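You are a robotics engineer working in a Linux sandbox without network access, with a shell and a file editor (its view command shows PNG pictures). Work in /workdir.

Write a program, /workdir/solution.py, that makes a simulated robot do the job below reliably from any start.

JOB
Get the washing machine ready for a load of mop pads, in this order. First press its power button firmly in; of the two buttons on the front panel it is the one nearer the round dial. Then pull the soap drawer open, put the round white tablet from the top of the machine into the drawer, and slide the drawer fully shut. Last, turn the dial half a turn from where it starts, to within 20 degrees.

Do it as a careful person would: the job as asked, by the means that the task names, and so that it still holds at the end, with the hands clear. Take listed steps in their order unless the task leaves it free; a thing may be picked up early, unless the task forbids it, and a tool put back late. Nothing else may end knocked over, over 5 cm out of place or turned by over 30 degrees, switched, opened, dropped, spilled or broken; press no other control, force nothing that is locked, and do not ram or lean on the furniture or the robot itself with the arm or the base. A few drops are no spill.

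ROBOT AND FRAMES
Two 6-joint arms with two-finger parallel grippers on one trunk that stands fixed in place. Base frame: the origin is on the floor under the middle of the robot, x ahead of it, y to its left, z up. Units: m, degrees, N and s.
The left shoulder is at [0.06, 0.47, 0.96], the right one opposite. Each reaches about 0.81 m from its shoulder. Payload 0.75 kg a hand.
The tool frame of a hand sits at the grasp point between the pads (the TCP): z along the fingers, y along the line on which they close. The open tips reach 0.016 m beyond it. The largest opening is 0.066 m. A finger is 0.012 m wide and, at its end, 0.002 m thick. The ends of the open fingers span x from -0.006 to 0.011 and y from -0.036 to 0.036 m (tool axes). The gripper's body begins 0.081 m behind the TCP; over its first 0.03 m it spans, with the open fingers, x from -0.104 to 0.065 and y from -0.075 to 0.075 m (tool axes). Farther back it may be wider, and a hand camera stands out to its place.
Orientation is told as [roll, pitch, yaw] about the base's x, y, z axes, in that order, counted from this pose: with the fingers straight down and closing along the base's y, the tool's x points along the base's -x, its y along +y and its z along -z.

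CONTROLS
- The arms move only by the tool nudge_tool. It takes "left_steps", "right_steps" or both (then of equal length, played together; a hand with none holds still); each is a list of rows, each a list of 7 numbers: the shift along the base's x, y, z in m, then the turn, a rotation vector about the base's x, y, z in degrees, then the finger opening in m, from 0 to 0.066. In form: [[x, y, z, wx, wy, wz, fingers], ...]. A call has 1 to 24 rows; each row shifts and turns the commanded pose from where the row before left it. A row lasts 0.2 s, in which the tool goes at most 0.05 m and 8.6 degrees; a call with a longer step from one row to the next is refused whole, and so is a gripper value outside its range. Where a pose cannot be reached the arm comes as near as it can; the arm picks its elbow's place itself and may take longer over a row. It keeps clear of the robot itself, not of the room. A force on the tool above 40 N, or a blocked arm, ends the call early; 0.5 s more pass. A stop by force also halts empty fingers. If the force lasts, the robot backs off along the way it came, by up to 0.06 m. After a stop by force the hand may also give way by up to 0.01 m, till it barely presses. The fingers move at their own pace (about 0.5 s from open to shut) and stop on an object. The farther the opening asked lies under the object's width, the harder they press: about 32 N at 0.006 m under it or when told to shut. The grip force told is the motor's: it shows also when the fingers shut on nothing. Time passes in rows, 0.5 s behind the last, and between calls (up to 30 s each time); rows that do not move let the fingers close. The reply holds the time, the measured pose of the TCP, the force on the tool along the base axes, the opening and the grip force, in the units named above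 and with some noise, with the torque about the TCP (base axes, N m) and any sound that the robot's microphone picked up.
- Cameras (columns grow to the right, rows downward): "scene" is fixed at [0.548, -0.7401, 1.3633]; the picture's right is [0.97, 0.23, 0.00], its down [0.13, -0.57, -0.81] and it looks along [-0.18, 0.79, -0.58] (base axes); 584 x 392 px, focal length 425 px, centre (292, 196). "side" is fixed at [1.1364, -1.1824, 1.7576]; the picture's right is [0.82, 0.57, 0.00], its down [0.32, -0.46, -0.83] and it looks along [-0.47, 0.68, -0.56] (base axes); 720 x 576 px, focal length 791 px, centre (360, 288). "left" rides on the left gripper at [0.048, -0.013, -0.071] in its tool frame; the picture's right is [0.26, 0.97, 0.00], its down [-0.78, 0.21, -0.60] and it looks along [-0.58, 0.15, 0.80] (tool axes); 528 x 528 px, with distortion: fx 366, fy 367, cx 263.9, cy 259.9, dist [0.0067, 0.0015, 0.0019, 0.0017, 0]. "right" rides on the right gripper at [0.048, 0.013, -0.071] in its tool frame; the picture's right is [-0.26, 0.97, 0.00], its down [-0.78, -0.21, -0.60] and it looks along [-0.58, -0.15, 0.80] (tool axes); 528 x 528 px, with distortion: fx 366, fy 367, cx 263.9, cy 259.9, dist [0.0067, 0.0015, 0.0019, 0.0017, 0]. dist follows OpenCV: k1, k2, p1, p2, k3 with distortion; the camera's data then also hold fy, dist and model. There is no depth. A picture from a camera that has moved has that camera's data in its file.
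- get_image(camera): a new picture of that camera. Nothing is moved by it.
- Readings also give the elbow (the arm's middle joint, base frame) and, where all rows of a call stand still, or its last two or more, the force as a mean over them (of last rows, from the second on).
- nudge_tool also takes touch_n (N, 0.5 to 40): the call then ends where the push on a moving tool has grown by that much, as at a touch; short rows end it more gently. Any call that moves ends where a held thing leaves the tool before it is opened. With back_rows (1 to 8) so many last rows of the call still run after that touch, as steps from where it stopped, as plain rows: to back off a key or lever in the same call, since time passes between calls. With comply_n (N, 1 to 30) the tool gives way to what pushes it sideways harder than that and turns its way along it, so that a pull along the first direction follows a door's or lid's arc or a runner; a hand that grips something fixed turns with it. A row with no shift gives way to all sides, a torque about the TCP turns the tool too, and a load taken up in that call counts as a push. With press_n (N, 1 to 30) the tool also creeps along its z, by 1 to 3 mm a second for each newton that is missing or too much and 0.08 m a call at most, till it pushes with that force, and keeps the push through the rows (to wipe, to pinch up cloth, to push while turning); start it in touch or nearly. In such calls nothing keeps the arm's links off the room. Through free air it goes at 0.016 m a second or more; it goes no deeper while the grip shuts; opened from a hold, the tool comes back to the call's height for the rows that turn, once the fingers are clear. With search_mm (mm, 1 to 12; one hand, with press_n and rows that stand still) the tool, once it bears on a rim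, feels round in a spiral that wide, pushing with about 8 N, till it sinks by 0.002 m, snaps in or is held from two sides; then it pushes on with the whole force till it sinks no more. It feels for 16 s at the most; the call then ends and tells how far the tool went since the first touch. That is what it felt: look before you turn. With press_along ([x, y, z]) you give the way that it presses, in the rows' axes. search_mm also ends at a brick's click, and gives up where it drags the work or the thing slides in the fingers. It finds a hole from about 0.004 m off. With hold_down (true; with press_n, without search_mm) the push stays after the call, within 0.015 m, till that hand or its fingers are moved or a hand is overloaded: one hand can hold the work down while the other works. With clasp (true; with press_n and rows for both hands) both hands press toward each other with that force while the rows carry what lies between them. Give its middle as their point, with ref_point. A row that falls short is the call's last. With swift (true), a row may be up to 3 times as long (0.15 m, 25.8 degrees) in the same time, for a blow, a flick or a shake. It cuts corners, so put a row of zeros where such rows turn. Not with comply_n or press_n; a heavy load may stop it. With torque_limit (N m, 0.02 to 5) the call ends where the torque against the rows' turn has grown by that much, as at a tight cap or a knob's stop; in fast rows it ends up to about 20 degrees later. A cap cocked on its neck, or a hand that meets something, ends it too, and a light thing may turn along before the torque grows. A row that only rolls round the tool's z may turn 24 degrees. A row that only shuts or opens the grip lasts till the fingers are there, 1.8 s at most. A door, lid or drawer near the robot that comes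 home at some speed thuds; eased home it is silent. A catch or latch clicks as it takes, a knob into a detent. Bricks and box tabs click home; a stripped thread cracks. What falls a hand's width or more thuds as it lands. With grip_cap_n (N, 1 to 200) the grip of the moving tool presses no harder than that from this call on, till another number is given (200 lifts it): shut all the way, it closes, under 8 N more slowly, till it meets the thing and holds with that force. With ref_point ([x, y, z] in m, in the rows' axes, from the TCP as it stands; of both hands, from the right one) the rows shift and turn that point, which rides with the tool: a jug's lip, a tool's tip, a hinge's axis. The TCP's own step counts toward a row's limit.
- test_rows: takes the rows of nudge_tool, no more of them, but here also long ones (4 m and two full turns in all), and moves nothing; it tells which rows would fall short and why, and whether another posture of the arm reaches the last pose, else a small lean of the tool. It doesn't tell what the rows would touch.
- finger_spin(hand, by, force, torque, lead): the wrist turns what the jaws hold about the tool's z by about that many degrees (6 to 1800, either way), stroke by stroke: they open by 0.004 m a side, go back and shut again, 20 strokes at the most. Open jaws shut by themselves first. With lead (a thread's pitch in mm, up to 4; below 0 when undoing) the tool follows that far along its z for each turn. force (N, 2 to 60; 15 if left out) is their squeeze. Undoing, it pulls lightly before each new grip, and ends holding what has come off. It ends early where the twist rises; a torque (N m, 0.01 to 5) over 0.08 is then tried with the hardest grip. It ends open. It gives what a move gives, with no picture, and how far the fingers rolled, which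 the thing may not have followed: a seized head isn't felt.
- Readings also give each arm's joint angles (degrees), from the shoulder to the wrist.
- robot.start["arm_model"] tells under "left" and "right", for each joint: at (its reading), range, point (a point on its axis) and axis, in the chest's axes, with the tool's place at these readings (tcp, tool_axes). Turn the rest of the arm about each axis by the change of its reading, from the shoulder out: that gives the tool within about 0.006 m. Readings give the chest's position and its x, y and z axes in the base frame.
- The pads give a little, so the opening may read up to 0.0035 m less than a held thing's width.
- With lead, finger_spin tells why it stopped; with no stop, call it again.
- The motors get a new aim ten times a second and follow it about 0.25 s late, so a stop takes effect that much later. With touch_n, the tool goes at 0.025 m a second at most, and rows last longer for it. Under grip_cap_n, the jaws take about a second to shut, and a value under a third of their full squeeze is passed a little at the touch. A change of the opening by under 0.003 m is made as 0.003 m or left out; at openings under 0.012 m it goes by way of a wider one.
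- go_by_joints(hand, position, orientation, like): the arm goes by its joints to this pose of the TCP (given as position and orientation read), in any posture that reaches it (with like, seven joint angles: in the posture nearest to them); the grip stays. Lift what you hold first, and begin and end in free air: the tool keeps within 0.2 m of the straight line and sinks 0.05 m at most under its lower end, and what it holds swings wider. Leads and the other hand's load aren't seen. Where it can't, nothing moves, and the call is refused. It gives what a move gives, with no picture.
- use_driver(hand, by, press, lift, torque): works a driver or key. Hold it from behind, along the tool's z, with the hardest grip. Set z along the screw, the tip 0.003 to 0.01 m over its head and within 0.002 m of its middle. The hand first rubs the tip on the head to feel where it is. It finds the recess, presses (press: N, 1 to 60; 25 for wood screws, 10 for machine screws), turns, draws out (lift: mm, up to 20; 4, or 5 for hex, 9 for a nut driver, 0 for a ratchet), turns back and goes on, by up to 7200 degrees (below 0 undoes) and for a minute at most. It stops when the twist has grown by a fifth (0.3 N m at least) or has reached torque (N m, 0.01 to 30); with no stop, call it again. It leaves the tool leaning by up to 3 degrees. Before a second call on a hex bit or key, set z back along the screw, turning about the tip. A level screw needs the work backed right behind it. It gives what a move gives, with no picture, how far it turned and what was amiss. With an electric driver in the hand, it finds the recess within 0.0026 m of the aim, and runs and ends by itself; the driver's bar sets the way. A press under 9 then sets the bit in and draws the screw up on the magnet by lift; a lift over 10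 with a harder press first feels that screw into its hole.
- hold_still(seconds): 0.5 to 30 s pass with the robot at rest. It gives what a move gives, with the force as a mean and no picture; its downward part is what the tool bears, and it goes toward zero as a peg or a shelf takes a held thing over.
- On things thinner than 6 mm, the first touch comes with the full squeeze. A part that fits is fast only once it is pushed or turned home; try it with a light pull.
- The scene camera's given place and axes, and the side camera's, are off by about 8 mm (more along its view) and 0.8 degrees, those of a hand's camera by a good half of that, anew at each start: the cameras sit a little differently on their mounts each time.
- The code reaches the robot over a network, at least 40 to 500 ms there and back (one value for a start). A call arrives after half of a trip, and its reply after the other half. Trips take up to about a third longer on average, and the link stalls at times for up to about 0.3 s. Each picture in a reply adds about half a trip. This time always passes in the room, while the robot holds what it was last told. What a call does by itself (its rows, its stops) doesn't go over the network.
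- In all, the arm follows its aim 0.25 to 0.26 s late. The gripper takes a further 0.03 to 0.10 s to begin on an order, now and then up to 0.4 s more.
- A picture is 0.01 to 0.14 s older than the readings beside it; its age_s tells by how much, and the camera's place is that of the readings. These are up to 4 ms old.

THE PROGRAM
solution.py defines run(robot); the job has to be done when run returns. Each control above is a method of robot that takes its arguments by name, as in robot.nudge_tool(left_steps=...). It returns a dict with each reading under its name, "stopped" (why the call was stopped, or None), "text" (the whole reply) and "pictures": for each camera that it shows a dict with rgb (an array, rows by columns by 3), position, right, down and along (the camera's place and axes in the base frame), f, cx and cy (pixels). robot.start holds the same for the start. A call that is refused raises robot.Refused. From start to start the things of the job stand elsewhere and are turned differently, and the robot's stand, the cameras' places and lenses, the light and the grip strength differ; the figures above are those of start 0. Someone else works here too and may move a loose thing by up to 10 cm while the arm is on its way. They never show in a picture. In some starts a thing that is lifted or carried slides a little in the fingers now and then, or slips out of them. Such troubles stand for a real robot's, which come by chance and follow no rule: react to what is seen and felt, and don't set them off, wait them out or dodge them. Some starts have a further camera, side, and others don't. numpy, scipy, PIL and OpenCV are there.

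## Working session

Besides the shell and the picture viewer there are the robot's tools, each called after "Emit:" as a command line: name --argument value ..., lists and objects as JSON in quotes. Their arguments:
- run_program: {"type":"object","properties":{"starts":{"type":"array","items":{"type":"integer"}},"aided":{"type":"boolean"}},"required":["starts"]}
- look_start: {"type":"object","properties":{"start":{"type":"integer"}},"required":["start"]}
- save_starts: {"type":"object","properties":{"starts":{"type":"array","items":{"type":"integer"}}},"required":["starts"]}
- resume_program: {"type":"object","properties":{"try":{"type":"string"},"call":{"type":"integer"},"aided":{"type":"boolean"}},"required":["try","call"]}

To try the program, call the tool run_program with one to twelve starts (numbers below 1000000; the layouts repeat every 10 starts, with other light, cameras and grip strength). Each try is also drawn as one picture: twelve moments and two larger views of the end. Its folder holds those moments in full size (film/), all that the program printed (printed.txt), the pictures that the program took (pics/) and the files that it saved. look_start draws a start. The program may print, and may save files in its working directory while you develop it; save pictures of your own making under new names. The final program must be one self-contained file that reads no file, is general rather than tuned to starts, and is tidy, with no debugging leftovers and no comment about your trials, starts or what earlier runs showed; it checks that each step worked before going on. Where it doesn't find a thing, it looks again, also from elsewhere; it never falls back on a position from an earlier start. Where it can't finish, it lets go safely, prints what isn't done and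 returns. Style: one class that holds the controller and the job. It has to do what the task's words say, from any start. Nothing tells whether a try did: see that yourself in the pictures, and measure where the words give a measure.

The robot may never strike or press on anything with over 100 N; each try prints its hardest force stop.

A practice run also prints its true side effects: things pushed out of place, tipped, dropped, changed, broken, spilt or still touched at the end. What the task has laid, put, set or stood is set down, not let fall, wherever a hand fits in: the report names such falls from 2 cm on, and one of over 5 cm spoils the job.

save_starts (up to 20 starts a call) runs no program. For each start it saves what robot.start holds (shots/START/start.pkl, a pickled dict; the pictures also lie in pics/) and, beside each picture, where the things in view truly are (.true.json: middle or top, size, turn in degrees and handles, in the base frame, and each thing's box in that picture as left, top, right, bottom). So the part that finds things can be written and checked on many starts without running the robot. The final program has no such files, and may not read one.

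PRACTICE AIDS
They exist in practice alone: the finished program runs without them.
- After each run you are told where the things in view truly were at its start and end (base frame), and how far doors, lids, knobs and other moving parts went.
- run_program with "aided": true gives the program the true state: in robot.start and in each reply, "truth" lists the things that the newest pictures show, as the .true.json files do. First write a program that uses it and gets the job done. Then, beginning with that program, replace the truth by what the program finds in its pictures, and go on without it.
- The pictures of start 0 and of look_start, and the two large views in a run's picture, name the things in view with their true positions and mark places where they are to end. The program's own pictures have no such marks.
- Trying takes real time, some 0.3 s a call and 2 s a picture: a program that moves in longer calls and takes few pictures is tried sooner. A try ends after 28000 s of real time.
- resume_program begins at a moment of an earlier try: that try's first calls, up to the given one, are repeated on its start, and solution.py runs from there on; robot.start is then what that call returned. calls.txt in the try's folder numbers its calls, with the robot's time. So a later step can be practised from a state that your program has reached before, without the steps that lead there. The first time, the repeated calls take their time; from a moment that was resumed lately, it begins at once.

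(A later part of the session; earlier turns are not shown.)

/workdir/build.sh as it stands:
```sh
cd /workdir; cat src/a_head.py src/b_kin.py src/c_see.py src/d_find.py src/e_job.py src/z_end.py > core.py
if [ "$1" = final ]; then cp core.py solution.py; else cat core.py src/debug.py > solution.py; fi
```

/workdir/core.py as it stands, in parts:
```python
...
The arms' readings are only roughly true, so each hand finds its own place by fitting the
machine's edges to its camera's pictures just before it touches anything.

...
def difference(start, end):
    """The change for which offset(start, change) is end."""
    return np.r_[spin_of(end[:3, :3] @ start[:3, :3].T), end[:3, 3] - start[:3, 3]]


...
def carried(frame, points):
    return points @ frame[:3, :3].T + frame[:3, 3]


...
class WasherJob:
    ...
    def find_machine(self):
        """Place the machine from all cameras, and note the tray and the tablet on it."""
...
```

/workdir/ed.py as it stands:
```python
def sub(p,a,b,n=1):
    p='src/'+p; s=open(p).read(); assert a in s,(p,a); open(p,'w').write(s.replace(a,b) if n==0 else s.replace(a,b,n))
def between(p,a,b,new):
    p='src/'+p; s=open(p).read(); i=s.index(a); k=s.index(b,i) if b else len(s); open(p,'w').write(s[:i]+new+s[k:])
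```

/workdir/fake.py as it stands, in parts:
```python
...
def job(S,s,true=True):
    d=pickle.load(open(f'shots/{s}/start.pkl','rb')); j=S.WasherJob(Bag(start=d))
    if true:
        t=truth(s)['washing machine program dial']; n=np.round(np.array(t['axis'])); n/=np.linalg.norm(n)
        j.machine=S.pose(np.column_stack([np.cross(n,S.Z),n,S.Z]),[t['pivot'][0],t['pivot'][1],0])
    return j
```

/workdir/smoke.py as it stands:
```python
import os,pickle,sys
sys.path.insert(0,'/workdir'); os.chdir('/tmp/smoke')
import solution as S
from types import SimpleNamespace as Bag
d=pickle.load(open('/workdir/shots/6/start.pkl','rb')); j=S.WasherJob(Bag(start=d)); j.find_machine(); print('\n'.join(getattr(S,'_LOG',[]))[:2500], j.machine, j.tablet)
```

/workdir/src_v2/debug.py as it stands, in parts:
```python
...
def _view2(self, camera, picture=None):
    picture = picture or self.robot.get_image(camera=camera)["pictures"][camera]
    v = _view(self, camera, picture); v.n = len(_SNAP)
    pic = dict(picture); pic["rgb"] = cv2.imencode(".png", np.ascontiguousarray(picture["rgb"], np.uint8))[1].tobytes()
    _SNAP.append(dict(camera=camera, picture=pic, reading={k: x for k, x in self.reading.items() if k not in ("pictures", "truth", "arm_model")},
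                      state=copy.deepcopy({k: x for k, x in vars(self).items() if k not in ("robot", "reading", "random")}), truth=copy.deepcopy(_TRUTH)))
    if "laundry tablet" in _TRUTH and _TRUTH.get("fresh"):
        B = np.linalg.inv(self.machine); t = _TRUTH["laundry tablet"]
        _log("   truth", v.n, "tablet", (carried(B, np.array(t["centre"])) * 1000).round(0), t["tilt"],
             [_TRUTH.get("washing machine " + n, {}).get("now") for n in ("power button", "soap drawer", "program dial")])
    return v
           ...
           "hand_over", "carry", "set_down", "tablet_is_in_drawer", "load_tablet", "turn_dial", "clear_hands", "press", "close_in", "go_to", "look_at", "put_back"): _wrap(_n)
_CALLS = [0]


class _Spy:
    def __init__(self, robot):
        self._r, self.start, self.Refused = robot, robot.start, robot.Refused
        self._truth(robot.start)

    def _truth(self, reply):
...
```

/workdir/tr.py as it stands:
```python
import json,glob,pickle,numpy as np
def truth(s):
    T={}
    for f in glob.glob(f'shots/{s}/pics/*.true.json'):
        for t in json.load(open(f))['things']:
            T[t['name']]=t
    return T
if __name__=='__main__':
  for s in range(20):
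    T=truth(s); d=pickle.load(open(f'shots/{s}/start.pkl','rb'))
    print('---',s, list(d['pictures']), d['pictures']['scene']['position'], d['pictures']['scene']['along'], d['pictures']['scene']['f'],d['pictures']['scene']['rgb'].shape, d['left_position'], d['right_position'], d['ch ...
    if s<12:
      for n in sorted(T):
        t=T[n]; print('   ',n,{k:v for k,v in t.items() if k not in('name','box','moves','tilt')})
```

```bash
cd /workdir && cat fake.py | head -40; cat > t_find.py <<'E'
import core as S, time, sys, numpy as np
from fake import *
drop=sys.argv[1].split(',')
for s in map(int,sys.argv[2:]):
    j=job(S,s); M=j.machine; j.machine=np.eye(4); t=time.time()
    for d in drop: j.robot.start['pictures'].pop(d,None)
    orig=j.fit_stand; log=[]
    def fs(v,st):
        r=orig(v,st); log.append((round(r.share,2),round(r.worth,1))); return r
    j.fit_stand=fs
    try: j.find_machine()
    except Exception as e: print(s,'EXC',repr(e),log); continue
    d=S.difference(M,j.machine); T=truth(s)
    tb=np.array(T['laundry tablet']['centre']); tb=S.carried(np.linalg.inv(M),tb)
    tr=S.carried(np.linalg.inv(M),np.array(T['tablet tray']['centre']))[:2] if 'tablet tray' in T else None
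    print(s,'yaw %.2f'%d[2],(d[3:5]*1000).round(1),[tuple(map(float,l)) for l in log],'tab',None if j.tablet is None else ((j.tablet-tb)*1000).round(0),'tray',None if j.tray is None else j.tray.round(2).tolist(),'%.1fs'%(time.time()-t),flush=True)
E
export OMP_NUM_THREADS=1; (python t_find.py side 0 1 2 3 4 5 6 7 8 9 > a.txt &  python t_find.py side 10 11 12 13 14 15 16 17 18 19 > b.txt; wait); cat a.txt b.txt; for r in 28 38; do grep -E "plan_stroke|pointer" runs/014_start$r/log.txt | cut -c1-160; done
```

```text
import pickle,numpy as np
from types import SimpleNamespace as Bag
from tr import truth
np.set_printoptions(precision=3,suppress=True,linewidth=200)
def job(S,s,true=True):
    d=pickle.load(open(f'shots/{s}/start.pkl','rb')); j=S.WasherJob(Bag(start=d))
    if true:
        t=truth(s)['washing machine program dial']; n=np.round(np.array(t['axis'])); n/=np.linalg.norm(n)
        j.machine=S.pose(np.column_stack([np.cross(n,S.Z),n,S.Z]),[t['pivot'][0],t['pivot'][1],0])
    return j
0 yaw 0.06 [-2.1 -1.7] [(0.85, 38.6), (0.8, 34.0), (0.57, 15.2)] tab [-1. -1.  1.] tray [[-0.13, 0.13], [0.03, 0.26]] 7.5s
1 yaw -1.00 [-0.5  0.7] [(0.82, 29.9), (0.63, 16.4), (0.52, 6.1)] tab [-1. -1.  0.] tray [[0.16, 0.12], [0.3, 0.26]] 7.1s
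2 yaw -0.10 [ 6.4 -7.7] [(0.76, 25.4), (0.61, 15.7), (0.4, -0.1)] tab [-3. -0.  0.] tray [[0.11, 0.13], [0.27, 0.26]] 7.8s
3 yaw 0.42 [-6.1  1.3] [(0.69, 23.0), (0.81, 33.8), (0.39, -0.5)] tab [-5. -1.  0.] tray [[0.07, 0.16], [0.22, 0.29]] 8.5s
4 yaw -0.68 [ 0.8 -1.8] [(0.87, 40.9), (0.74, 28.7), (0.65, 21.5)] tab [-1. -4.  2.] tray [[0.14, 0.13], [0.29, 0.26]] 7.8s
5 yaw 0.19 [ 0.8 -3.9] [(0.76, 28.2), (0.64, 19.7), (0.37, -2.1)] tab [-5.  1. -0.] tray [[0.06, 0.29], [0.22, 0.41]] 8.3s
6 yaw -1.26 [ 4.4 -2.9] [(0.88, 38.3), (0.85, 33.8), (0.43, 2.5)] tab [-4.  2. -1.] tray [[0.08, 0.28], [0.22, 0.41]] 7.5s
7 yaw 0.34 [ 0.8 -6.8] [(0.67, 17.5), (0.54, 9.2), (0.67, 16.5)] tab [-2.  1. -1.] tray [[-0.11, 0.12], [0.05, 0.26]] 7.5s
8 yaw -0.24 [-3.  -0.5] [(0.87, 32.4), (0.84, 31.0), (0.83, 30.0)] tab [-3. -2. -1.] tray [[0.16, 0.1], [0.3, 0.25]] 7.4s
9 yaw -0.00 [-2.7 -1. ] [(0.73, 28.0), (0.6, 18.2), (0.53, 10.6)] tab [ 1. -1.  1.] tray [[0.02, 0.12], [0.17, 0.26]] 7.7s
10 yaw 0.10 [-1.5 -4.8] [(0.8, 24.4), (0.52, 7.9), (0.78, 23.1)] tab [-5.  1.  0.] tray [[-0.13, 0.13], [0.02, 0.25]] 7.2s
11 yaw -0.07 [2.3 2.6] [(0.78, 29.2), (0.55, 8.2), (0.59, 13.3)] tab [-4. -1.  1.] tray [[0.17, 0.13], [0.3, 0.26]] 7.2s
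12 yaw -0.66 [ 4.6 -2. ] [(0.76, 24.8), (0.49, 5.0), (0.48, 5.7)] tab [-12.  -1.   1.] tray [[0.1, 0.14], [0.26, 0.26]] 7.6s
13 yaw 0.31 [-3.1  0.3] [(0.79, 27.0), (0.39, -1.1), (0.71, 21.8)] tab [-1.  1. -1.] tray [[0.06, 0.16], [0.22, 0.29]] 8.4s
14 yaw 0.78 [-8.   6.3] [(0.81, 26.1), (0.48, 5.1), (0.41, 0.6)] tab [-2. -1. -0.] tray [[0.13, 0.11], [0.29, 0.26]] 7.6s
15 yaw 0.33 [-3.1 -2. ] [(0.83, 24.5), (0.67, 15.3), (0.75, 20.1)] tab [-4.  2. -1.] tray [[0.06, 0.28], [0.22, 0.41]] 7.9s
16 yaw 0.82 [-11.    5.9] [(0.75, 19.9), (0.75, 20.5), (0.32, -4.5)] tab [ 2. 23. -2.] tray [[0.07, 0.27], [0.22, 0.42]] 7.3s
17 yaw -1.73 [-9.1 -3.5] [(0.83, 18.3), (0.37, -1.5), (0.84, 18.8)] tab [12. -1. -0.] tray [[-0.11, 0.14], [0.06, 0.25]] 7.2s
18 yaw 0.33 [-3.3  4. ] [(0.9, 35.7), (0.66, 18.8), (0.88, 34.4)] tab [-2. -1. -0.] tray [[0.16, 0.11], [0.3, 0.26]] 7.6s
19 yaw -0.16 [-3.2 -8. ] [(0.79, 25.4), (0.59, 14.7), (0.76, 22.4)] tab [-6. -1.  1.] tray [[0.01, 0.12], [0.17, 0.26]] 7.4s
  plan_stroke(180) -> plan(right b-1 ease0.74 worth-0.16 [[  2.7 -19.9 782.2] y15 p31 r28] q[ 42.  66.  53. 101. -24. -60.]) 
  pointer_angle(view26) -> 0.0641 
  pointer_angle(view27) -> 44.2185 
  plan_stroke(135.8456) -> plan(right b-1 ease0.78 worth-0.12 [[  3.4 -19.9 781.9] y19 p29 r35] q[ 41.  66.  54.  92. -20. -46.]) 
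  pointer_angle(view30) -> 71.6528 
  plan_stroke(108.4113) -> plan(right b-1 ease0.77 worth-0.07 [[  3.4 -19.9 781.9] y19 p29 r35] q[ 41.  66.  54.  93. -21. -46.]) 
  pointer_angle(view33) -> 100.0837 
  plan_stroke(79.9804) -> plan(right b-1 ease0.78 worth0.01 [[  3.4 -19.9 781.9] y19 p29 r35] q[ 41.  66.  54.  93. -21. -47.]) 
  pointer_angle(view36) -> 133.8428 
  plan_stroke(46.2213) -> plan(right b-1 ease0.77 worth0.07 [[  3.4 -19.9 781.9] y19 p29 r35] q[ 41.  66.  54.  93. -21. -47.]) 
  pointer_angle(view39) -> 158.5620 
  plan_stroke(21.5021) -> plan(right b-1 ease0.76 worth0.13 [[  3.4 -19.9 781.9] y19 p29 r35] q[ 41.  66.  54.  93. -21. -47.]) 
  pointer_angle(view42) -> 178.6978 
  plan_stroke(180) -> plan(right b-1 ease0.80 worth-0.17 [[  3.4 -19.9 781.9] y19 p29 r35] q[ 41.  65.  55.  91. -20. -45.]) 
  pointer_angle(view25) -> 0.4737 
  pointer_angle(view26) -> 30.5875 
  plan_stroke(149.8862) -> plan(right b-1 ease0.83 worth-0.14 [[  3.4 -19.9 781.9] y19 p29 r35] q[ 41.  66.  54.  92. -21. -46.]) 
  pointer_angle(view29) -> 55.1957 
  plan_stroke(125.2780) -> plan(right b-1 ease0.83 worth-0.07 [[  3.4 -19.9 781.9] y19 p29 r35] q[ 41.  66.  54.  92. -21. -46.]) 
  pointer_angle(view32) -> 88.5002 
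  plan_stroke(91.9735) -> plan(right b-1 ease0.83 worth-0.01 [[  3.4 -19.9 781.9] y19 p29 r35] q[ 41.  66.  54.  92. -21. -45.]) 
  pointer_angle(view35) -> 111.3924 
  plan_stroke(69.0814) -> plan(right b-1 ease0.83 worth0.07 [[  3.4 -19.9 781.9] y19 p29 r35] q[ 41.  66.  54.  91. -21. -45.]) 
  pointer_angle(view38) -> 132.2786 
  plan_stroke(48.1951) -> plan(right b-1 ease0.83 worth0.13 [[  3.4 -19.9 781.9] y19 p29 r35] q[ 41.  66.  54.  91. -21. -45.]) 
  pointer_angle(view41) -> 156.5110 
  plan_stroke(23.9627) -> plan(right b-1 ease0.83 worth0.20 [[  3.4 -19.9 781.9] y19 p29 r35] q[ 41.  66.  54.  91. -21. -45.]) 
  pointer_angle(view44) -> 178.4946 
```

```bash
cd /workdir && python - <<'E'
from ed import *
sub('debug.py','''        self._r, self.start, self.Refused = robot, robot.start, robot.Refused
''','''        self._r, self.start, self.Refused = robot, robot.start, robot.Refused
        if _NOSIDE: self.start = dict(robot.start, pictures={k: v for k, v in robot.start["pictures"].items() if k != "side"})
''')
sub('debug.py','_CALLS = [0]\n','_CALLS = [0]\n_NOSIDE = True\n')
E
sh build.sh; timeout 300 python smoke.py | tail -4
```

```text
    spot_tablet((view0,view1,view2,view3), 0.8500, (-0.3000,0), (0.3000,0.5520)) -> [-0.138  0.354  0.859] side 1.31 [-139.9  339.3  858.7]; left 1.2 [-137.5  353.9  859.4]; scene 1.06 [-136.3  337.9  860.8]; left 0.48 [164.5 325.7 860.2]; [[ 0.703  0.711  0.     0.572]
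 [-0.711  0.703  0.    -0.132]
 [ 0.     0.     1.     0.   ]
 [ 0.     0.     0.     1.   ]] [-0.138  0.354  0.859]
```

Emit:
run_program --starts '[40,41,42,43,44,45,46,47,48,49,58,68]'

```text
start 40: the program ran to its end; ended at 212 s after 141 calls; force stops 0; side effects: none; picture: runs/015_start40/film.png
truly, at the start (base frame, m): washing machine power button middle [0.681, -0.238, 0.76], slid to -0.0 (shut 0.0, open 0.002); washing machine soap drawer middle [0.503, 0.058, 0.77], slid to 0.0 (shut 0.0, open 0.2); laundry tablet middle [0.506, 0.107, 0.86], turned 102.0 degrees; washing machine program dial middle [0.566, -0.134, 0.776], turned to -0.0 degrees (shut 0.0, open 315.0); tablet tray middle [0.668, 0.039, 0.862], turned -135.0 degrees
truly, at the end (base frame, m): washing machine power button middle [0.681, -0.238, 0.76], slid to -0.0 (shut 0.0, open 0.002); washing machine soap drawer middle [0.503, 0.058, 0.77], slid to -0.0 (shut 0.0, open 0.2); laundry tablet middle [0.487, 0.092, 0.751], turned -35.0 degrees; washing machine program dial middle [0.566, -0.134, 0.776], turned to 179.3 degrees (shut 0.0, open 315.0)
truly, parts that move: washing machine power button slides from 0 (shut) to 2 (open) mm: -0 at the start, -0 to 2 on the way, -0 at the end; washing machine soap drawer slides from 0 (shut) to 200 (open) mm: 0 at the start, 0 to 186.2 on the way, -0 at the end; washing machine program dial turns from 0 (shut) to 315 (open) degrees: -0 at the start, -0 to 179.3 on the way, 179.3 at the end; washing machine start button slides from 0 (shut) to 2 (open) mm: -0 at the start, -0 to -0 on the way, -0 at the end; washing machine door turns from 0 (shut) to 130 (open) degrees: 0 at the start, 0 to 0 on the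 way, 0 at the end
Done: find the machine.
Done: press the power button.
Done: open the soap drawer.
Done: put the tablet into the drawer.
Done: shut the drawer.
Done: turn the dial half a turn.
calls 141 views 23 clock 212 cpu 18

start 41: the program ran to its end; ended at 238 s after 142 calls; force stops 1, the hardest at 40 N; side effects: none; picture: runs/015_start41/film.png
truly, at the start (base frame, m): washing machine power button middle [0.681, -0.238, 0.76], slid to -0.0 (shut 0.0, open 0.002); washing machine soap drawer middle [0.503, 0.059, 0.77], slid to 0.0 (shut 0.0, open 0.2); laundry tablet middle [0.707, -0.187, 0.86], turned 64.0 degrees; washing machine program dial middle [0.566, -0.134, 0.776], turned to -0.0 degrees (shut 0.0, open 315.0)
truly, at the end (base frame, m): washing machine power button middle [0.681, -0.238, 0.76], slid to -0.0 (shut 0.0, open 0.002); washing machine soap drawer middle [0.503, 0.059, 0.77], slid to -0.0 (shut 0.0, open 0.2); laundry tablet middle [0.484, 0.097, 0.751], turned -175.0 degrees; washing machine program dial middle [0.566, -0.134, 0.776], turned to 179.5 degrees (shut 0.0, open 315.0)
truly, parts that move: washing machine power button slides from 0 (shut) to 2 (open) mm: -0 at the start, -0 to 2 on the way, -0 at the end; washing machine soap drawer slides from 0 (shut) to 200 (open) mm: 0 at the start, 0 to 186.5 on the way, -0 at the end; washing machine program dial turns from 0 (shut) to 315 (open) degrees: -0 at the start, -0 to 179.5 on the way, 179.5 at the end; washing machine start button slides from 0 (shut) to 2 (open) mm: -0 at the start, -0 to -0 on the way, -0 at the end; washing machine door turns from 0 (shut) to 130 (open) degrees: 0 at the start, 0 to 0 on the way, 0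 at the end
Done: find the machine.
stopped stopped in row 2 (right hand): the force on the tool passed its limit at 40 N (the readings are from #29
Done: press the power button.
Done: open the soap drawer.
Done: put the tablet into the drawer.
Done: shut the drawer.
Done: turn the dial half a turn.
calls 142 views 23 clock 238 cpu 18

start 42: the program ran to its end; ended at 102 s after 65 calls; force stops 0; side effects: none; picture: runs/015_start42/film.png
truly, at the start (base frame, m): washing machine power button middle [0.717, -0.202, 0.76], slid to -0.0 (shut 0.0, open 0.002); washing machine soap drawer middle [0.539, 0.094, 0.77], slid to 0.0 (shut 0.0, open 0.2); laundry tablet middle [0.668, -0.115, 0.86], turned 176.0 degrees; washing machine program dial middle [0.601, -0.099, 0.776], turned to -0.0 degrees (shut 0.0, open 315.0)
truly, at the end (base frame, m): washing machine power button middle [0.717, -0.202, 0.76], slid to -0.0 (shut 0.0, open 0.002); washing machine soap drawer middle [0.407, -0.038, 0.77], slid to 0.1866 (shut 0.0, open 0.2); laundry tablet middle [0.767, -0.129, 0.86], turned 172.0 degrees; washing machine soap drawer inside top [0.392, 0.009, 0.741], turned -45.0 degrees; washing machine program dial middle [0.601, -0.099, 0.776], turned to -0.0 degrees (shut 0.0, open 315.0)
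truly, parts that move: washing machine power button slides from 0 (shut) to 2 (open) mm: -0 at the start, -0 to 2 on the way, -0 at the end; washing machine soap drawer slides from 0 (shut) to 200 (open) mm: 0 at the start, 0 to 186.6 on the way, 186.6 at the end; washing machine program dial turns from 0 (shut) to 315 (open) degrees: -0 at the start, -0 to -0 on the way, -0 at the end; washing machine start button slides from 0 (shut) to 2 (open) mm: -0 at the start, -0 to -0 on the way, -0 at the end; washing machine door turns from 0 (shut) to 130 (open) degrees: 0 at the start, 0 to 0 on the way, 0 at the end
Done: find the machine.
Done: press the power button.
Done: open the soap drawer.
Stopped: no arm can reach the tablet. Not done: put the tablet into the drawer, shut the drawer, turn the dial half a turn.
calls 65 views 14 clock 102 cpu 13

start 43: the program ran to its end; ended at 230 s after 145 calls; force stops 0; side effects: none; picture: runs/015_start43/film.png
truly, at the start (base frame, m): washing machine power button middle [0.681, -0.238, 0.76], slid to -0.0 (shut 0.0, open 0.002); washing machine soap drawer middle [0.503, 0.058, 0.77], slid to 0.0 (shut 0.0, open 0.2); laundry tablet middle [0.655, -0.152, 0.86], turned -57.0 degrees; washing machine program dial middle [0.566, -0.134, 0.776], turned to -0.0 degrees (shut 0.0, open 315.0)
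truly, at the end (base frame, m): washing machine power button middle [0.681, -0.238, 0.76], slid to -0.0 (shut 0.0, open 0.002); washing machine soap drawer middle [0.503, 0.058, 0.77], slid to -0.0 (shut 0.0, open 0.2); laundry tablet middle [0.483, 0.099, 0.751], turned -105.0 degrees; washing machine program dial middle [0.566, -0.134, 0.776], turned to 179.8 degrees (shut 0.0, open 315.0)
truly, parts that move: washing machine power button slides from 0 (shut) to 2 (open) mm: -0 at the start, -0 to 2 on the way, -0 at the end; washing machine soap drawer slides from 0 (shut) to 200 (open) mm: 0 at the start, 0 to 187.9 on the way, -0 at the end; washing machine program dial turns from 0 (shut) to 315 (open) degrees: -0 at the start, -0 to 179.8 on the way, 179.8 at the end; washing machine start button slides from 0 (shut) to 2 (open) mm: -0 at the start, -0 to -0 on the way, -0 at the end; washing machine door turns from 0 (shut) to 130 (open) degrees: 0 at the start, 0 to 0 on the way, 0 at the end
Done: find the machine.
Done: press the power button.
Done: open the soap drawer.
Done: put the tablet into the drawer.
Done: shut the drawer.
Done: turn the dial half a turn.
calls 145 views 28 clock 230 cpu 20

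start 44: the program ran to its end; ended at 199 s after 139 calls; force stops 0; side effects: none; picture: runs/015_start44/film.png
truly, at the start (base frame, m): washing machine power button middle [0.681, -0.238, 0.76], slid to -0.0 (shut 0.0, open 0.002); washing machine soap drawer middle [0.503, 0.058, 0.77], slid to 0.0 (shut 0.0, open 0.2); laundry tablet middle [0.603, -0.124, 0.86], turned 54.0 degrees; washing machine program dial middle [0.566, -0.134, 0.776], turned to -0.0 degrees (shut 0.0, open 315.0)
truly, at the end (base frame, m): washing machine power button middle [0.681, -0.238, 0.76], slid to -0.0 (shut 0.0, open 0.002); washing machine soap drawer middle [0.503, 0.058, 0.77], slid to -0.0 (shut 0.0, open 0.2); laundry tablet middle [0.487, 0.093, 0.751], turned -3.0 degrees; washing machine program dial middle [0.566, -0.134, 0.776], turned to 180.0 degrees (shut 0.0, open 315.0)
truly, parts that move: washing machine power button slides from 0 (shut) to 2 (open) mm: -0 at the start, -0 to 2 on the way, -0 at the end; washing machine soap drawer slides from 0 (shut) to 200 (open) mm: 0 at the start, 0 to 187.4 on the way, -0 at the end; washing machine program dial turns from 0 (shut) to 315 (open) degrees: -0 at the start, -0 to 180 on the way, 180 at the end; washing machine start button slides from 0 (shut) to 2 (open) mm: -0 at the start, -0 to -0 on the way, -0 at the end; washing machine door turns from 0 (shut) to 130 (open) degrees: 0 at the start, 0 to 0 on the way, 0 at the end
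Done: find the machine.
Done: press the power button.
Done: open the soap drawer.
Done: put the tablet into the drawer.
Done: shut the drawer.
Done: turn the dial half a turn.
calls 139 views 23 clock 199 cpu 19

start 45: the program ran to its end; ended at 202 s after 141 calls; force stops 0; side effects: none; picture: runs/015_start45/film.png
truly, at the start (base frame, m): washing machine power button middle [0.717, -0.202, 0.76], slid to -0.0 (shut 0.0, open 0.002); washing machine soap drawer middle [0.539, 0.094, 0.77], slid to 0.0 (shut 0.0, open 0.2); laundry tablet middle [0.612, 0.115, 0.86], turned 121.0 degrees; washing machine program dial middle [0.601, -0.099, 0.776], turned to -0.0 degrees (shut 0.0, open 315.0)
truly, at the end (base frame, m): washing machine power button middle [0.717, -0.202, 0.76], slid to -0.0 (shut 0.0, open 0.002); washing machine soap drawer middle [0.539, 0.094, 0.77], slid to -0.0 (shut 0.0, open 0.2); laundry tablet middle [0.518, 0.13, 0.751], turned 126.0 degrees; washing machine program dial middle [0.601, -0.099, 0.776], turned to 180.2 degrees (shut 0.0, open 315.0)
truly, parts that move: washing machine power button slides from 0 (shut) to 2 (open) mm: -0 at the start, -0 to 2 on the way, -0 at the end; washing machine soap drawer slides from 0 (shut) to 200 (open) mm: 0 at the start, 0 to 186.2 on the way, -0 at the end; washing machine program dial turns from 0 (shut) to 315 (open) degrees: -0 at the start, -0 to 180.2 on the way, 180.2 at the end; washing machine start button slides from 0 (shut) to 2 (open) mm: -0 at the start, -0 to -0 on the way, -0 at the end; washing machine door turns from 0 (shut) to 130 (open) degrees: 0 at the start, 0 to 0 on the way, 0 at the end
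Done: find the machine.
Done: press the power button.
Done: open the soap drawer.
Done: put the tablet into the drawer.
Done: shut the drawer.
Done: turn the dial half a turn.
calls 141 views 23 clock 202 cpu 18

start 46: the program ran to its end; ended at 195 s after 140 calls; force stops 1, the hardest at 40 N; side effects: none; picture: runs/015_start46/film.png
truly, at the start (base frame, m): washing machine power button middle [0.681, -0.238, 0.76], slid to -0.0 (shut 0.0, open 0.002); washing machine soap drawer middle [0.503, 0.058, 0.77], slid to 0.0 (shut 0.0, open 0.2); laundry tablet middle [0.719, 0.207, 0.86], turned -167.0 degrees; washing machine program dial middle [0.566, -0.134, 0.776], turned to -0.0 degrees (shut 0.0, open 315.0)
truly, at the end (base frame, m): washing machine power button middle [0.681, -0.238, 0.76], slid to -0.0 (shut 0.0, open 0.002); washing machine soap drawer middle [0.503, 0.058, 0.77], slid to -0.0 (shut 0.0, open 0.2); laundry tablet middle [0.482, 0.091, 0.751], turned -180.0 degrees; washing machine program dial middle [0.566, -0.134, 0.776], turned to 180.6 degrees (shut 0.0, open 315.0)
truly, parts that move: washing machine power button slides from 0 (shut) to 2 (open) mm: -0 at the start, -0 to 2 on the way, -0 at the end; washing machine soap drawer slides from 0 (shut) to 200 (open) mm: 0 at the start, 0 to 187.6 on the way, -0 at the end; washing machine program dial turns from 0 (shut) to 315 (open) degrees: -0 at the start, -0 to 180.6 on the way, 180.6 at the end; washing machine start button slides from 0 (shut) to 2 (open) mm: -0 at the start, -0 to -0 on the way, -0 at the end; washing machine door turns from 0 (shut) to 130 (open) degrees: 0 at the start, 0 to 0 on the way, 0 at the end
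Done: find the machine.
Done: press the power button.
Done: open the soap drawer.
Done: put the tablet into the drawer.
stopped stopped in row 2 (right hand): the force on the tool passed its limit at 40 N (the readings are from #113
Done: shut the drawer.
Done: turn the dial half a turn.
calls 140 views 24 clock 195 cpu 18

start 47: the program ran to its end; ended at 237 s after 145 calls; force stops 0; side effects: none; picture: runs/015_start47/film.png
truly, at the start (base frame, m): washing machine power button middle [0.681, -0.238, 0.76], slid to -0.0 (shut 0.0, open 0.002); washing machine soap drawer middle [0.503, 0.059, 0.77], slid to 0.0 (shut 0.0, open 0.2); laundry tablet middle [0.441, 0.105, 0.86], turned 170.0 degrees; washing machine program dial middle [0.566, -0.134, 0.776], turned to -0.0 degrees (shut 0.0, open 315.0); tablet tray middle [0.681, 0.026, 0.862], turned -135.0 degrees
truly, at the end (base frame, m): washing machine power button middle [0.681, -0.238, 0.76], slid to -0.0 (shut 0.0, open 0.002); washing machine soap drawer middle [0.503, 0.059, 0.77], slid to -0.0 (shut 0.0, open 0.2); laundry tablet middle [0.483, 0.094, 0.751], turned -100.0 degrees; washing machine program dial middle [0.566, -0.134, 0.776], turned to 179.5 degrees (shut 0.0, open 315.0)
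truly, parts that move: washing machine power button slides from 0 (shut) to 2 (open) mm: -0 at the start, -0 to 2 on the way, -0 at the end; washing machine soap drawer slides from 0 (shut) to 200 (open) mm: 0 at the start, 0 to 187.3 on the way, -0 at the end; washing machine program dial turns from 0 (shut) to 315 (open) degrees: -0 at the start, -0 to 179.5 on the way, 179.5 at the end; washing machine start button slides from 0 (shut) to 2 (open) mm: -0 at the start, -0 to -0 on the way, -0 at the end; washing machine door turns from 0 (shut) to 130 (open) degrees: 0 at the start, 0 to 0 on the way, 0 at the end
Done: find the machine.
Done: press the power button.
Done: open the soap drawer.
Done: put the tablet into the drawer.
Done: shut the drawer.
Done: turn the dial half a turn.
calls 145 views 23 clock 237 cpu 18

start 48: the program ran to its end; ended at 166 s after 117 calls; force stops 0; side effects: none; picture: runs/015_start48/film.png
truly, at the start (base frame, m): washing machine power button middle [0.664, -0.2, 0.76], slid to -0.0 (shut 0.0, open 0.002); washing machine soap drawer middle [0.747, 0.136, 0.77], slid to 0.0 (shut 0.0, open 0.2); laundry tablet middle [0.692, -0.215, 0.86], turned -149.0 degrees; washing machine program dial middle [0.656, -0.045, 0.776], turned to -0.0 degrees (shut 0.0, open 315.0)
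truly, at the end (base frame, m): washing machine power button middle [0.664, -0.2, 0.76], slid to -0.0 (shut 0.0, open 0.002); washing machine soap drawer middle [0.558, 0.136, 0.77], slid to 0.1894 (shut 0.0, open 0.2); laundry tablet middle [0.713, 0.191, 0.86], turned 17.0 degrees; washing machine soap drawer inside top [0.581, 0.18, 0.741], turned -90.0 degrees; washing machine program dial middle [0.656, -0.045, 0.776], turned to -0.0 degrees (shut 0.0, open 315.0)
truly, parts that move: washing machine power button slides from 0 (shut) to 2 (open) mm: -0 at the start, -0 to 2 on the way, -0 at the end; washing machine soap drawer slides from 0 (shut) to 200 (open) mm: 0 at the start, 0 to 189.4 on the way, 189.4 at the end; washing machine program dial turns from 0 (shut) to 315 (open) degrees: -0 at the start, -0 to -0 on the way, -0 at the end; washing machine start button slides from 0 (shut) to 2 (open) mm: -0 at the start, -0 to -0 on the way, -0 at the end; washing machine door turns from 0 (shut) to 130 (open) degrees: 0 at the start, 0 to 0 on the way, 0 at the end
Done: find the machine.
Done: press the power button.
Done: open the soap drawer.
Stopped: the left arm cannot get through. Not done: put the tablet into the drawer, shut the drawer, turn the dial half a turn.
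calls 117 views 19 clock 166 cpu 14

start 49: the program ran to its end; ended at 216 s after 142 calls; force stops 0; side effects: none; picture: runs/015_start49/film.png
truly, at the start (base frame, m): washing machine power button middle [0.681, -0.238, 0.76], slid to -0.0 (shut 0.0, open 0.002); washing machine soap drawer middle [0.503, 0.058, 0.77], slid to 0.0 (shut 0.0, open 0.2); laundry tablet middle [0.563, 0.13, 0.86], turned -155.0 degrees; washing machine program dial middle [0.566, -0.134, 0.776], turned to -0.0 degrees (shut 0.0, open 315.0); washing machine start button middle [0.756, -0.312, 0.76], slid to -0.0 (shut 0.0, open 0.002)
truly, at the end (base frame, m): washing machine power button middle [0.681, -0.238, 0.76], slid to -0.0 (shut 0.0, open 0.002); washing machine soap drawer middle [0.503, 0.058, 0.77], slid to -0.0 (shut 0.0, open 0.2); laundry tablet middle [0.485, 0.094, 0.751], turned -125.0 degrees; washing machine program dial middle [0.566, -0.134, 0.776], turned to 179.4 degrees (shut 0.0, open 315.0)
truly, parts that move: washing machine power button slides from 0 (shut) to 2 (open) mm: -0 at the start, -0 to 2 on the way, -0 at the end; washing machine soap drawer slides from 0 (shut) to 200 (open) mm: 0 at the start, 0 to 186.1 on the way, -0 at the end; washing machine program dial turns from 0 (shut) to 315 (open) degrees: -0 at the start, -0 to 179.4 on the way, 179.4 at the end; washing machine start button slides from 0 (shut) to 2 (open) mm: -0 at the start, -0 to -0 on the way, -0 at the end; washing machine door turns from 0 (shut) to 130 (open) degrees: 0 at the start, 0 to 0 on the way, 0 at the end
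Done: find the machine.
Done: press the power button.
Done: open the soap drawer.
Done: put the tablet into the drawer.
Done: shut the drawer.
Done: turn the dial half a turn.
calls 142 views 23 clock 216 cpu 17

start 58: the program ran to its end; ended at 330 s after 238 calls; force stops 0; side effects: none; picture: runs/015_start58/film.png
truly, at the start (base frame, m): washing machine power button middle [0.664, -0.2, 0.76], slid to -0.0 (shut 0.0, open 0.002); washing machine soap drawer middle [0.747, 0.135, 0.77], slid to 0.0 (shut 0.0, open 0.2); laundry tablet middle [0.692, -0.215, 0.86], turned -149.0 degrees; washing machine program dial middle [0.656, -0.045, 0.776], turned to -0.0 degrees (shut 0.0, open 315.0); washing machine start button middle [0.664, -0.305, 0.76], slid to -0.0 (shut 0.0, open 0.002)
truly, at the end (base frame, m): washing machine power button middle [0.664, -0.2, 0.76], slid to -0.0 (shut 0.0, open 0.002); washing machine soap drawer middle [0.747, 0.135, 0.77], slid to -0.0 (shut 0.0, open 0.2); laundry tablet middle [0.76, 0.168, 0.751], turned -4.0 degrees; washing machine program dial middle [0.656, -0.045, 0.776], turned to 180.0 degrees (shut 0.0, open 315.0)
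truly, parts that move: washing machine power button slides from 0 (shut) to 2 (open) mm: -0 at the start, -0 to 2 on the way, -0 at the end; washing machine soap drawer slides from 0 (shut) to 200 (open) mm: 0 at the start, 0 to 186.9 on the way, -0 at the end; washing machine program dial turns from 0 (shut) to 315 (open) degrees: -0 at the start, -0 to 182.2 on the way, 180 at the end; washing machine start button slides from 0 (shut) to 2 (open) mm: -0 at the start, -0 to -0 on the way, -0 at the end; washing machine door turns from 0 (shut) to 130 (open) degrees: 0 at the start, 0 to 0 on the way, 0 at the end
Done: find the machine.
Done: press the power button.
Done: open the soap drawer.
Done: put the tablet into the drawer.
Done: shut the drawer.
Done: turn the dial half a turn.
calls 238 views 45 clock 330 cpu 37

start 68: the program ran to its end; ended at 420 s after 266 calls; force stops 0; side effects: none; picture: runs/015_start68/film.png
truly, at the start (base frame, m): washing machine power button middle [0.664, -0.2, 0.76], slid to -0.0 (shut 0.0, open 0.002); washing machine soap drawer middle [0.747, 0.136, 0.77], slid to 0.0 (shut 0.0, open 0.2); laundry tablet middle [0.692, -0.215, 0.86], turned -149.0 degrees; washing machine program dial middle [0.656, -0.045, 0.776], turned to -0.0 degrees (shut 0.0, open 315.0); washing machine start button middle [0.664, -0.305, 0.76], slid to -0.0 (shut 0.0, open 0.002)
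truly, at the end (base frame, m): washing machine power button middle [0.664, -0.2, 0.76], slid to -0.0 (shut 0.0, open 0.002); washing machine soap drawer middle [0.747, 0.136, 0.77], slid to -0.0 (shut 0.0, open 0.2); laundry tablet middle [0.761, 0.171, 0.751], turned -10.0 degrees; washing machine program dial middle [0.656, -0.045, 0.776], turned to 180.1 degrees (shut 0.0, open 315.0)
truly, parts that move: washing machine power button slides from 0 (shut) to 2 (open) mm: -0 at the start, -0 to 2 on the way, -0 at the end; washing machine soap drawer slides from 0 (shut) to 200 (open) mm: 0 at the start, 0 to 185.7 on the way, -0 at the end; washing machine program dial turns from 0 (shut) to 315 (open) degrees: -0 at the start, -0 to 181.9 on the way, 180.1 at the end; washing machine start button slides from 0 (shut) to 2 (open) mm: -0 at the start, -0 to -0 on the way, -0 at the end; washing machine door turns from 0 (shut) to 130 (open) degrees: 0 at the start, 0 to 0 on the way, 0 at the end
Done: find the machine.
Done: press the power button.
Done: open the soap drawer.
stopped stopped in row 5 (right hand): the held thing left the tool; the commanded pose is now the measured  #80
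Done: put the tablet into the drawer.
Done: shut the drawer.
Done: turn the dial half a turn.
calls 266 views 50 clock 420 cpu 43
```

```bash
cd /workdir && sed -n '/^load_tablet/,$p' runs/015_start48/log.txt | cut -c1-260 | sed -n '18,120p'
```

```text
    sight_tablet(right) t=106
      register(view13) -> True share 0.94 len 1243 ch [ 0.1 -0.1  0.2] [ 0.7 -0.2 -1.9] err [ 0.2  0.2 -0.5  0.8  0.7 -0.1] [2. 3. 0.]
      spot_tablet((view13), 0.8500, (-0.3000,0), (0.3000,0.5520)) -> [0.139 0.077 0.86 ] right 0.9 [139.2  76.8 859.7]; right 0.55 [176.2 152.  860.4]; right 0.47 [183.2 207.2 859.5]; right 0.38 [261.2 206.  860.1];
    = False 
    glide(right, [[171.9  -9.5 948.8] y-0 p55 r0]) -> True at [[172.   -9.8 947.6] y-0 p55 r-0] F[-1.3  1.8 -8.9] w0.0660   #75
  pick_tablet() t=108
    plan_tablet() -> plan(right b1 ease0.98 worth0.46 [[141.1  69.6 869.4] y15 p38 r0] q[ 25.  58.  48. -20.  24.  23.]) 
    go_to(plan(right b1 ease0.98 worth0.46 [[141.1  69.6 869.4] y15 p38 r0] q[ 25.  58.  48. -20.  24.  23.])) t=108
      go_by_joints(right, [ 25.581  42.805  63.229 -21.393  23.386  25.572]) -> True at [[151.1  31.3 934.4] y15 p39 r0] F[-2.3  2.3  5.8] w0.0660   #76 dq[ 0.   0.2 -0.5  0.8  0.7 -0.8]
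    sight_tablet(right) t=109
      register(view14) -> True share 0.79 len 278 ch [-0.  -0.1  0.1] [-0.5 -0.2 -0.3] err [ 0.2  0.2 -0.5  0.8  0.8 -0.2] [2. 4. 0.]
      spot_tablet((view14), 0.8500, (-0.3000,0), (0.3000,0.5520)) -> [0.138 0.077 0.86 ] right 1.09 [138.   76.6 859.6]; right 0.53 [174.4 151.4 860. ]; right 0.45 [182.5 207.2 860.2]; right 0.36 [197.8 108.9 860.6];
    = True 
    glide(right, [[150.2  31.3 900.1] y15 p38 r0]) -> True at [[151.4  30.9 899.2] y15 p38 r0] F[-2.3  2.2  5.4] w0.0660   #78
    sight_tablet(right) t=112
      register(view15) -> True share 0.81 len 259 ch [-0. -0. -0.] [ 0.2 -0.   0.1] err [ 0.2  0.2 -0.4  0.8  0.8 -0.2] [2. 4. 0.]
      spot_tablet((view15), 0.8500, (-0.3000,0), (0.3000,0.5520)) -> [0.139 0.076 0.861] right 1.09 [139.2  75.8 861.1]; right 0.4 [178.5  48.  861.8]; right 0.36 [139.1  42.  859.8]; right 0.36 [124.2 118.  859.8];
    = True 
    glide(right, [[143.2  61.  876.9] y15 p38 r0]) -> True at [[144.2  60.2 876. ] y15 p38 r0] F[ 10.7 -22.7   2.1] w0.0660   #80
    glide(right, [[141.2  68.6 870.7] y15 p38 r0]) -> True at [[141.   67.7 870.5] y15 p38 r0] F[ 13.  -25.3   2.2] w0.0660   #81
    grip(right, 0) -> 0.0387 at [[141.5  69.2 870.8] y15 p38 r-0] F[ 1.9 -4.6  4. ] w0.0387   #82
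    glide(right, [[141.2  68.6 905.7] y15 p38 r0]) -> True at [[141.1  69.2 901.1] y15 p38 r-0] F[-0.5  0.6 -9.3] w0.0387   #83
  = right 
  hand_over(right) t=118
    grip(left, 0.0660) -> 0.0660 at [[-519.6 -300.8 1119.5] y7 p82 r11] F[-0.2  6.   1.3] w0.0660   #84
    glide(right, [[140.8  69.5 914.4] y15 p38 r-0]) -> True at [[140.2  70.8 912.5] y15 p38 r0] F[-0.8  1.7 -9.1] w0.0387   #85
    go_by_joints(right, [48.004 23.748 86.486 83.579 29.016 39.723]) -> True at [[-101.6 -263.3 1036.3] y80 p20 r135] F[-14.9  14.9  -2.6] w0.0387   #87 dq[-0.1  0.4 -0.1  0.   0.1 -0. ]
    go_by_joints(left, [ 33.968 -15.077 131.035 100.771  26.244 118.265]) -> True at [[-206.1 -311.9 1069.1] y-64 p19 r135] F[-1.2  2.2  4.1] w0.0660   #89 dq[ 0.1  0.2  0.1  0.2 -0.3 -0.8]
    measure_tablet 16 [-113.997 -268.528 1036.299] from [-113.552 -265.008 1034.821] 1.34
    glide(left, [[-164.1 -295.1 1052.9] y-64 p18 r134]) -> True at [[-164.7 -293.8 1052. ] y-64 p19 r135] F[-8.6 -8.1 -1.4] w0.0660   #91
    measure_tablet 17 [-113.01  -268.112 1036.746] from [-113.997 -268.528 1036.299] 1.29
    glide(left, [[-141.7 -284.3 1045.5] y-64 p18 r134]) -> True at [[-141.2 -284.6 1045.8] y-64 p18 r135] F[-9.1 -6.6 -0.5] w0.0660   #93
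    glide(left, [[-120.4 -274.  1037.6] y-64 p18 r134]) -> True at [[-120.9 -273.8 1036.8] y-64 p18 r134] F[-9.1 -6.8  1. ] w0.0660   #94
    grip(left, 0) -> 0.0387 at [[-118.6 -274.3 1038. ] y-64 p18 r134] F[-4.2 -5.   3.6] w0.0387   #95
    grip(right, 0.0660) -> 0.0657 at [[-100.8 -264.4 1037.9] y79 p20 r135] F[ 1.  -1.8 -1. ] w0.0657   #97
    glide(right, [[ -45.4 -274.7 1058.7] y79 p20 r135]) -> True at [[ -45.6 -273.3 1057.6] y79 p20 r135] F[-13.3  11.6  -0.7] w0.0657   #98
  = left 
  set_down(left) t=140
    carry(plan(left b1 ease0.73 worth0.63 [[-228.1  -94.   800.7] y-90 p82 r0] q[ 27.  56.  50.   9.  68. -61.])) t=140
      glide(right, [[ -33.6 -273.3 1057.6] y79 p20 r135], [[ -21.6 -273.3 1057.6] y79 p20 r135]) -> True at [[ -23.4 -272.9 1057.2] y79 p20 r135] F[-12.   11.1  -2.4] w0.0657   #99
      go_by_joints(right, [  0. -15.  95.   0.  90.   0.]) -> True at [[ 419.6 -295.4 1122.4] y8 p80 r7] F[-1.   2.7 -8.2] w0.0657   #101 dq[-0.1  0.1 -0.1  0.6  0.  -0.2]
      REFUSED go_by_joints it found no way there; nothing moved
      REFUSED go_by_joints it found no way there; nothing moved
      REFUSED go_by_joints it found no way there; nothing moved
      go_by_joints(left, [ 46.305   6.952 105.944  98.251  29.22   69.297]) -> True at [[ -58.8 -310.2 1077.2] y-79 p16 r-174] F[-8.9 -8.9 -0.7] w0.0387   #105 dq[ 0.1  0.   0.2  0.3 -0.3 -0.4]
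      REFUSED go_by_joints it found no way there; nothing moved
  Traceback (most recent call last):
  File "solution.py", line 1618, in g
    try: return f(self, *a)
                ~^^^^^^^^^^
  File "solution.py", line 1383, in load_tablet
    self.set_down(hand)
    ~~~~~~~~~~~~~^^^^^^
  File "solution.py", line 1537, in g
    try: r = f(self, *a, **k)
             ~^^^^^^^^^^^^^^^
  File "solution.py", line 1355, in set_down
    self.carry(plan)
    ~~~~~~~~~~^^^^^^
  File "solution.py", line 1537, in g
    try: r = f(self, *a, **k)
             ~^^^^^^^^^^^^^^^
  File "solution.py", line 1348, in carry
    self.travel(hand, plan.q[0])
    ~~~~~~~~~~~^^^^^^^^^^^^^^^^^
  File "solution.py", line 395, in travel
    raise RuntimeError(f"the {hand} arm cannot get through")
RuntimeError: the left arm cannot get through

clear_hands() t=150
  put_back(left) t=150
    go_to(plan(left b1 ease1.00 worth0.59 [[-253.8   36.2  872.8] y-45 p49 r0] q[ 17.  54.  49.  28.  40. -38.])) t=150
      go_by_joints(left, [ 15.435  41.845  57.295  27.255  44.146 -37.503]) -> True at [[-278.2   12.7  943.3] y-45 p49 r-0] F[ -5.6 -20.6  -0.8] w0.0387   #108 dq[-0.1  0.3 -0.1  0.   0.3 -0.1]
    register(view18) -> True share 1.00 len 281 ch [ 0.8 -0.2  0.5] [ 0.4  5.9 -1.6] err [ 0.2  0.2  0.2 -1.1  1.3 -3.8] [7. 5. 0.]
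    glide(left, [[-253.8   36.2  907.8] y-45 p49 r0]) -> True at [[-253.9   34.5  906.6] y-45 p49 r-0] F[ -7.4 -25.7  -1.3] w0.0387   #110
    glide(left, [[-253.8   36.2  872.8] y-45 p49 r0]) -> True at [[-251.6   38.1  879.7] y-45 p48 r0] F[1.6 8.9 9.4] w0.0387   #111
    grip(left, 0.0660) -> 0.0657 at [[-251.5   38.4  879.7] y-44 p48 r1] F[ 0.9  8.1 -0.1] w0.0657   #113
    glide(left, [[-253.8   36.2  907.8] y-45 p49 r0]) -> True at [[-254.8   36.   902.7] y-45 p50 r0] F[ 0.4  0.7 -7.8] w0.0657   #114
    glide(left, [[-277.    13.   945.6] y-45 p49 r0]) -> True at [[-277.1   13.2  944.2] y-45 p49 r0] F[ 8.1 24.  -2.3] w0.0657   #115
  go_by_joints(left, [  0. -15.  95.   0.  90.   0.]) -> True at [[-519.  -289.7 1120. ] y5 p81 r9] F[ 0.8 11.3  6.5] w0.0657   #117 dq[-0.1  0.  -0.3  0.4 -0.1 -0.4]
```

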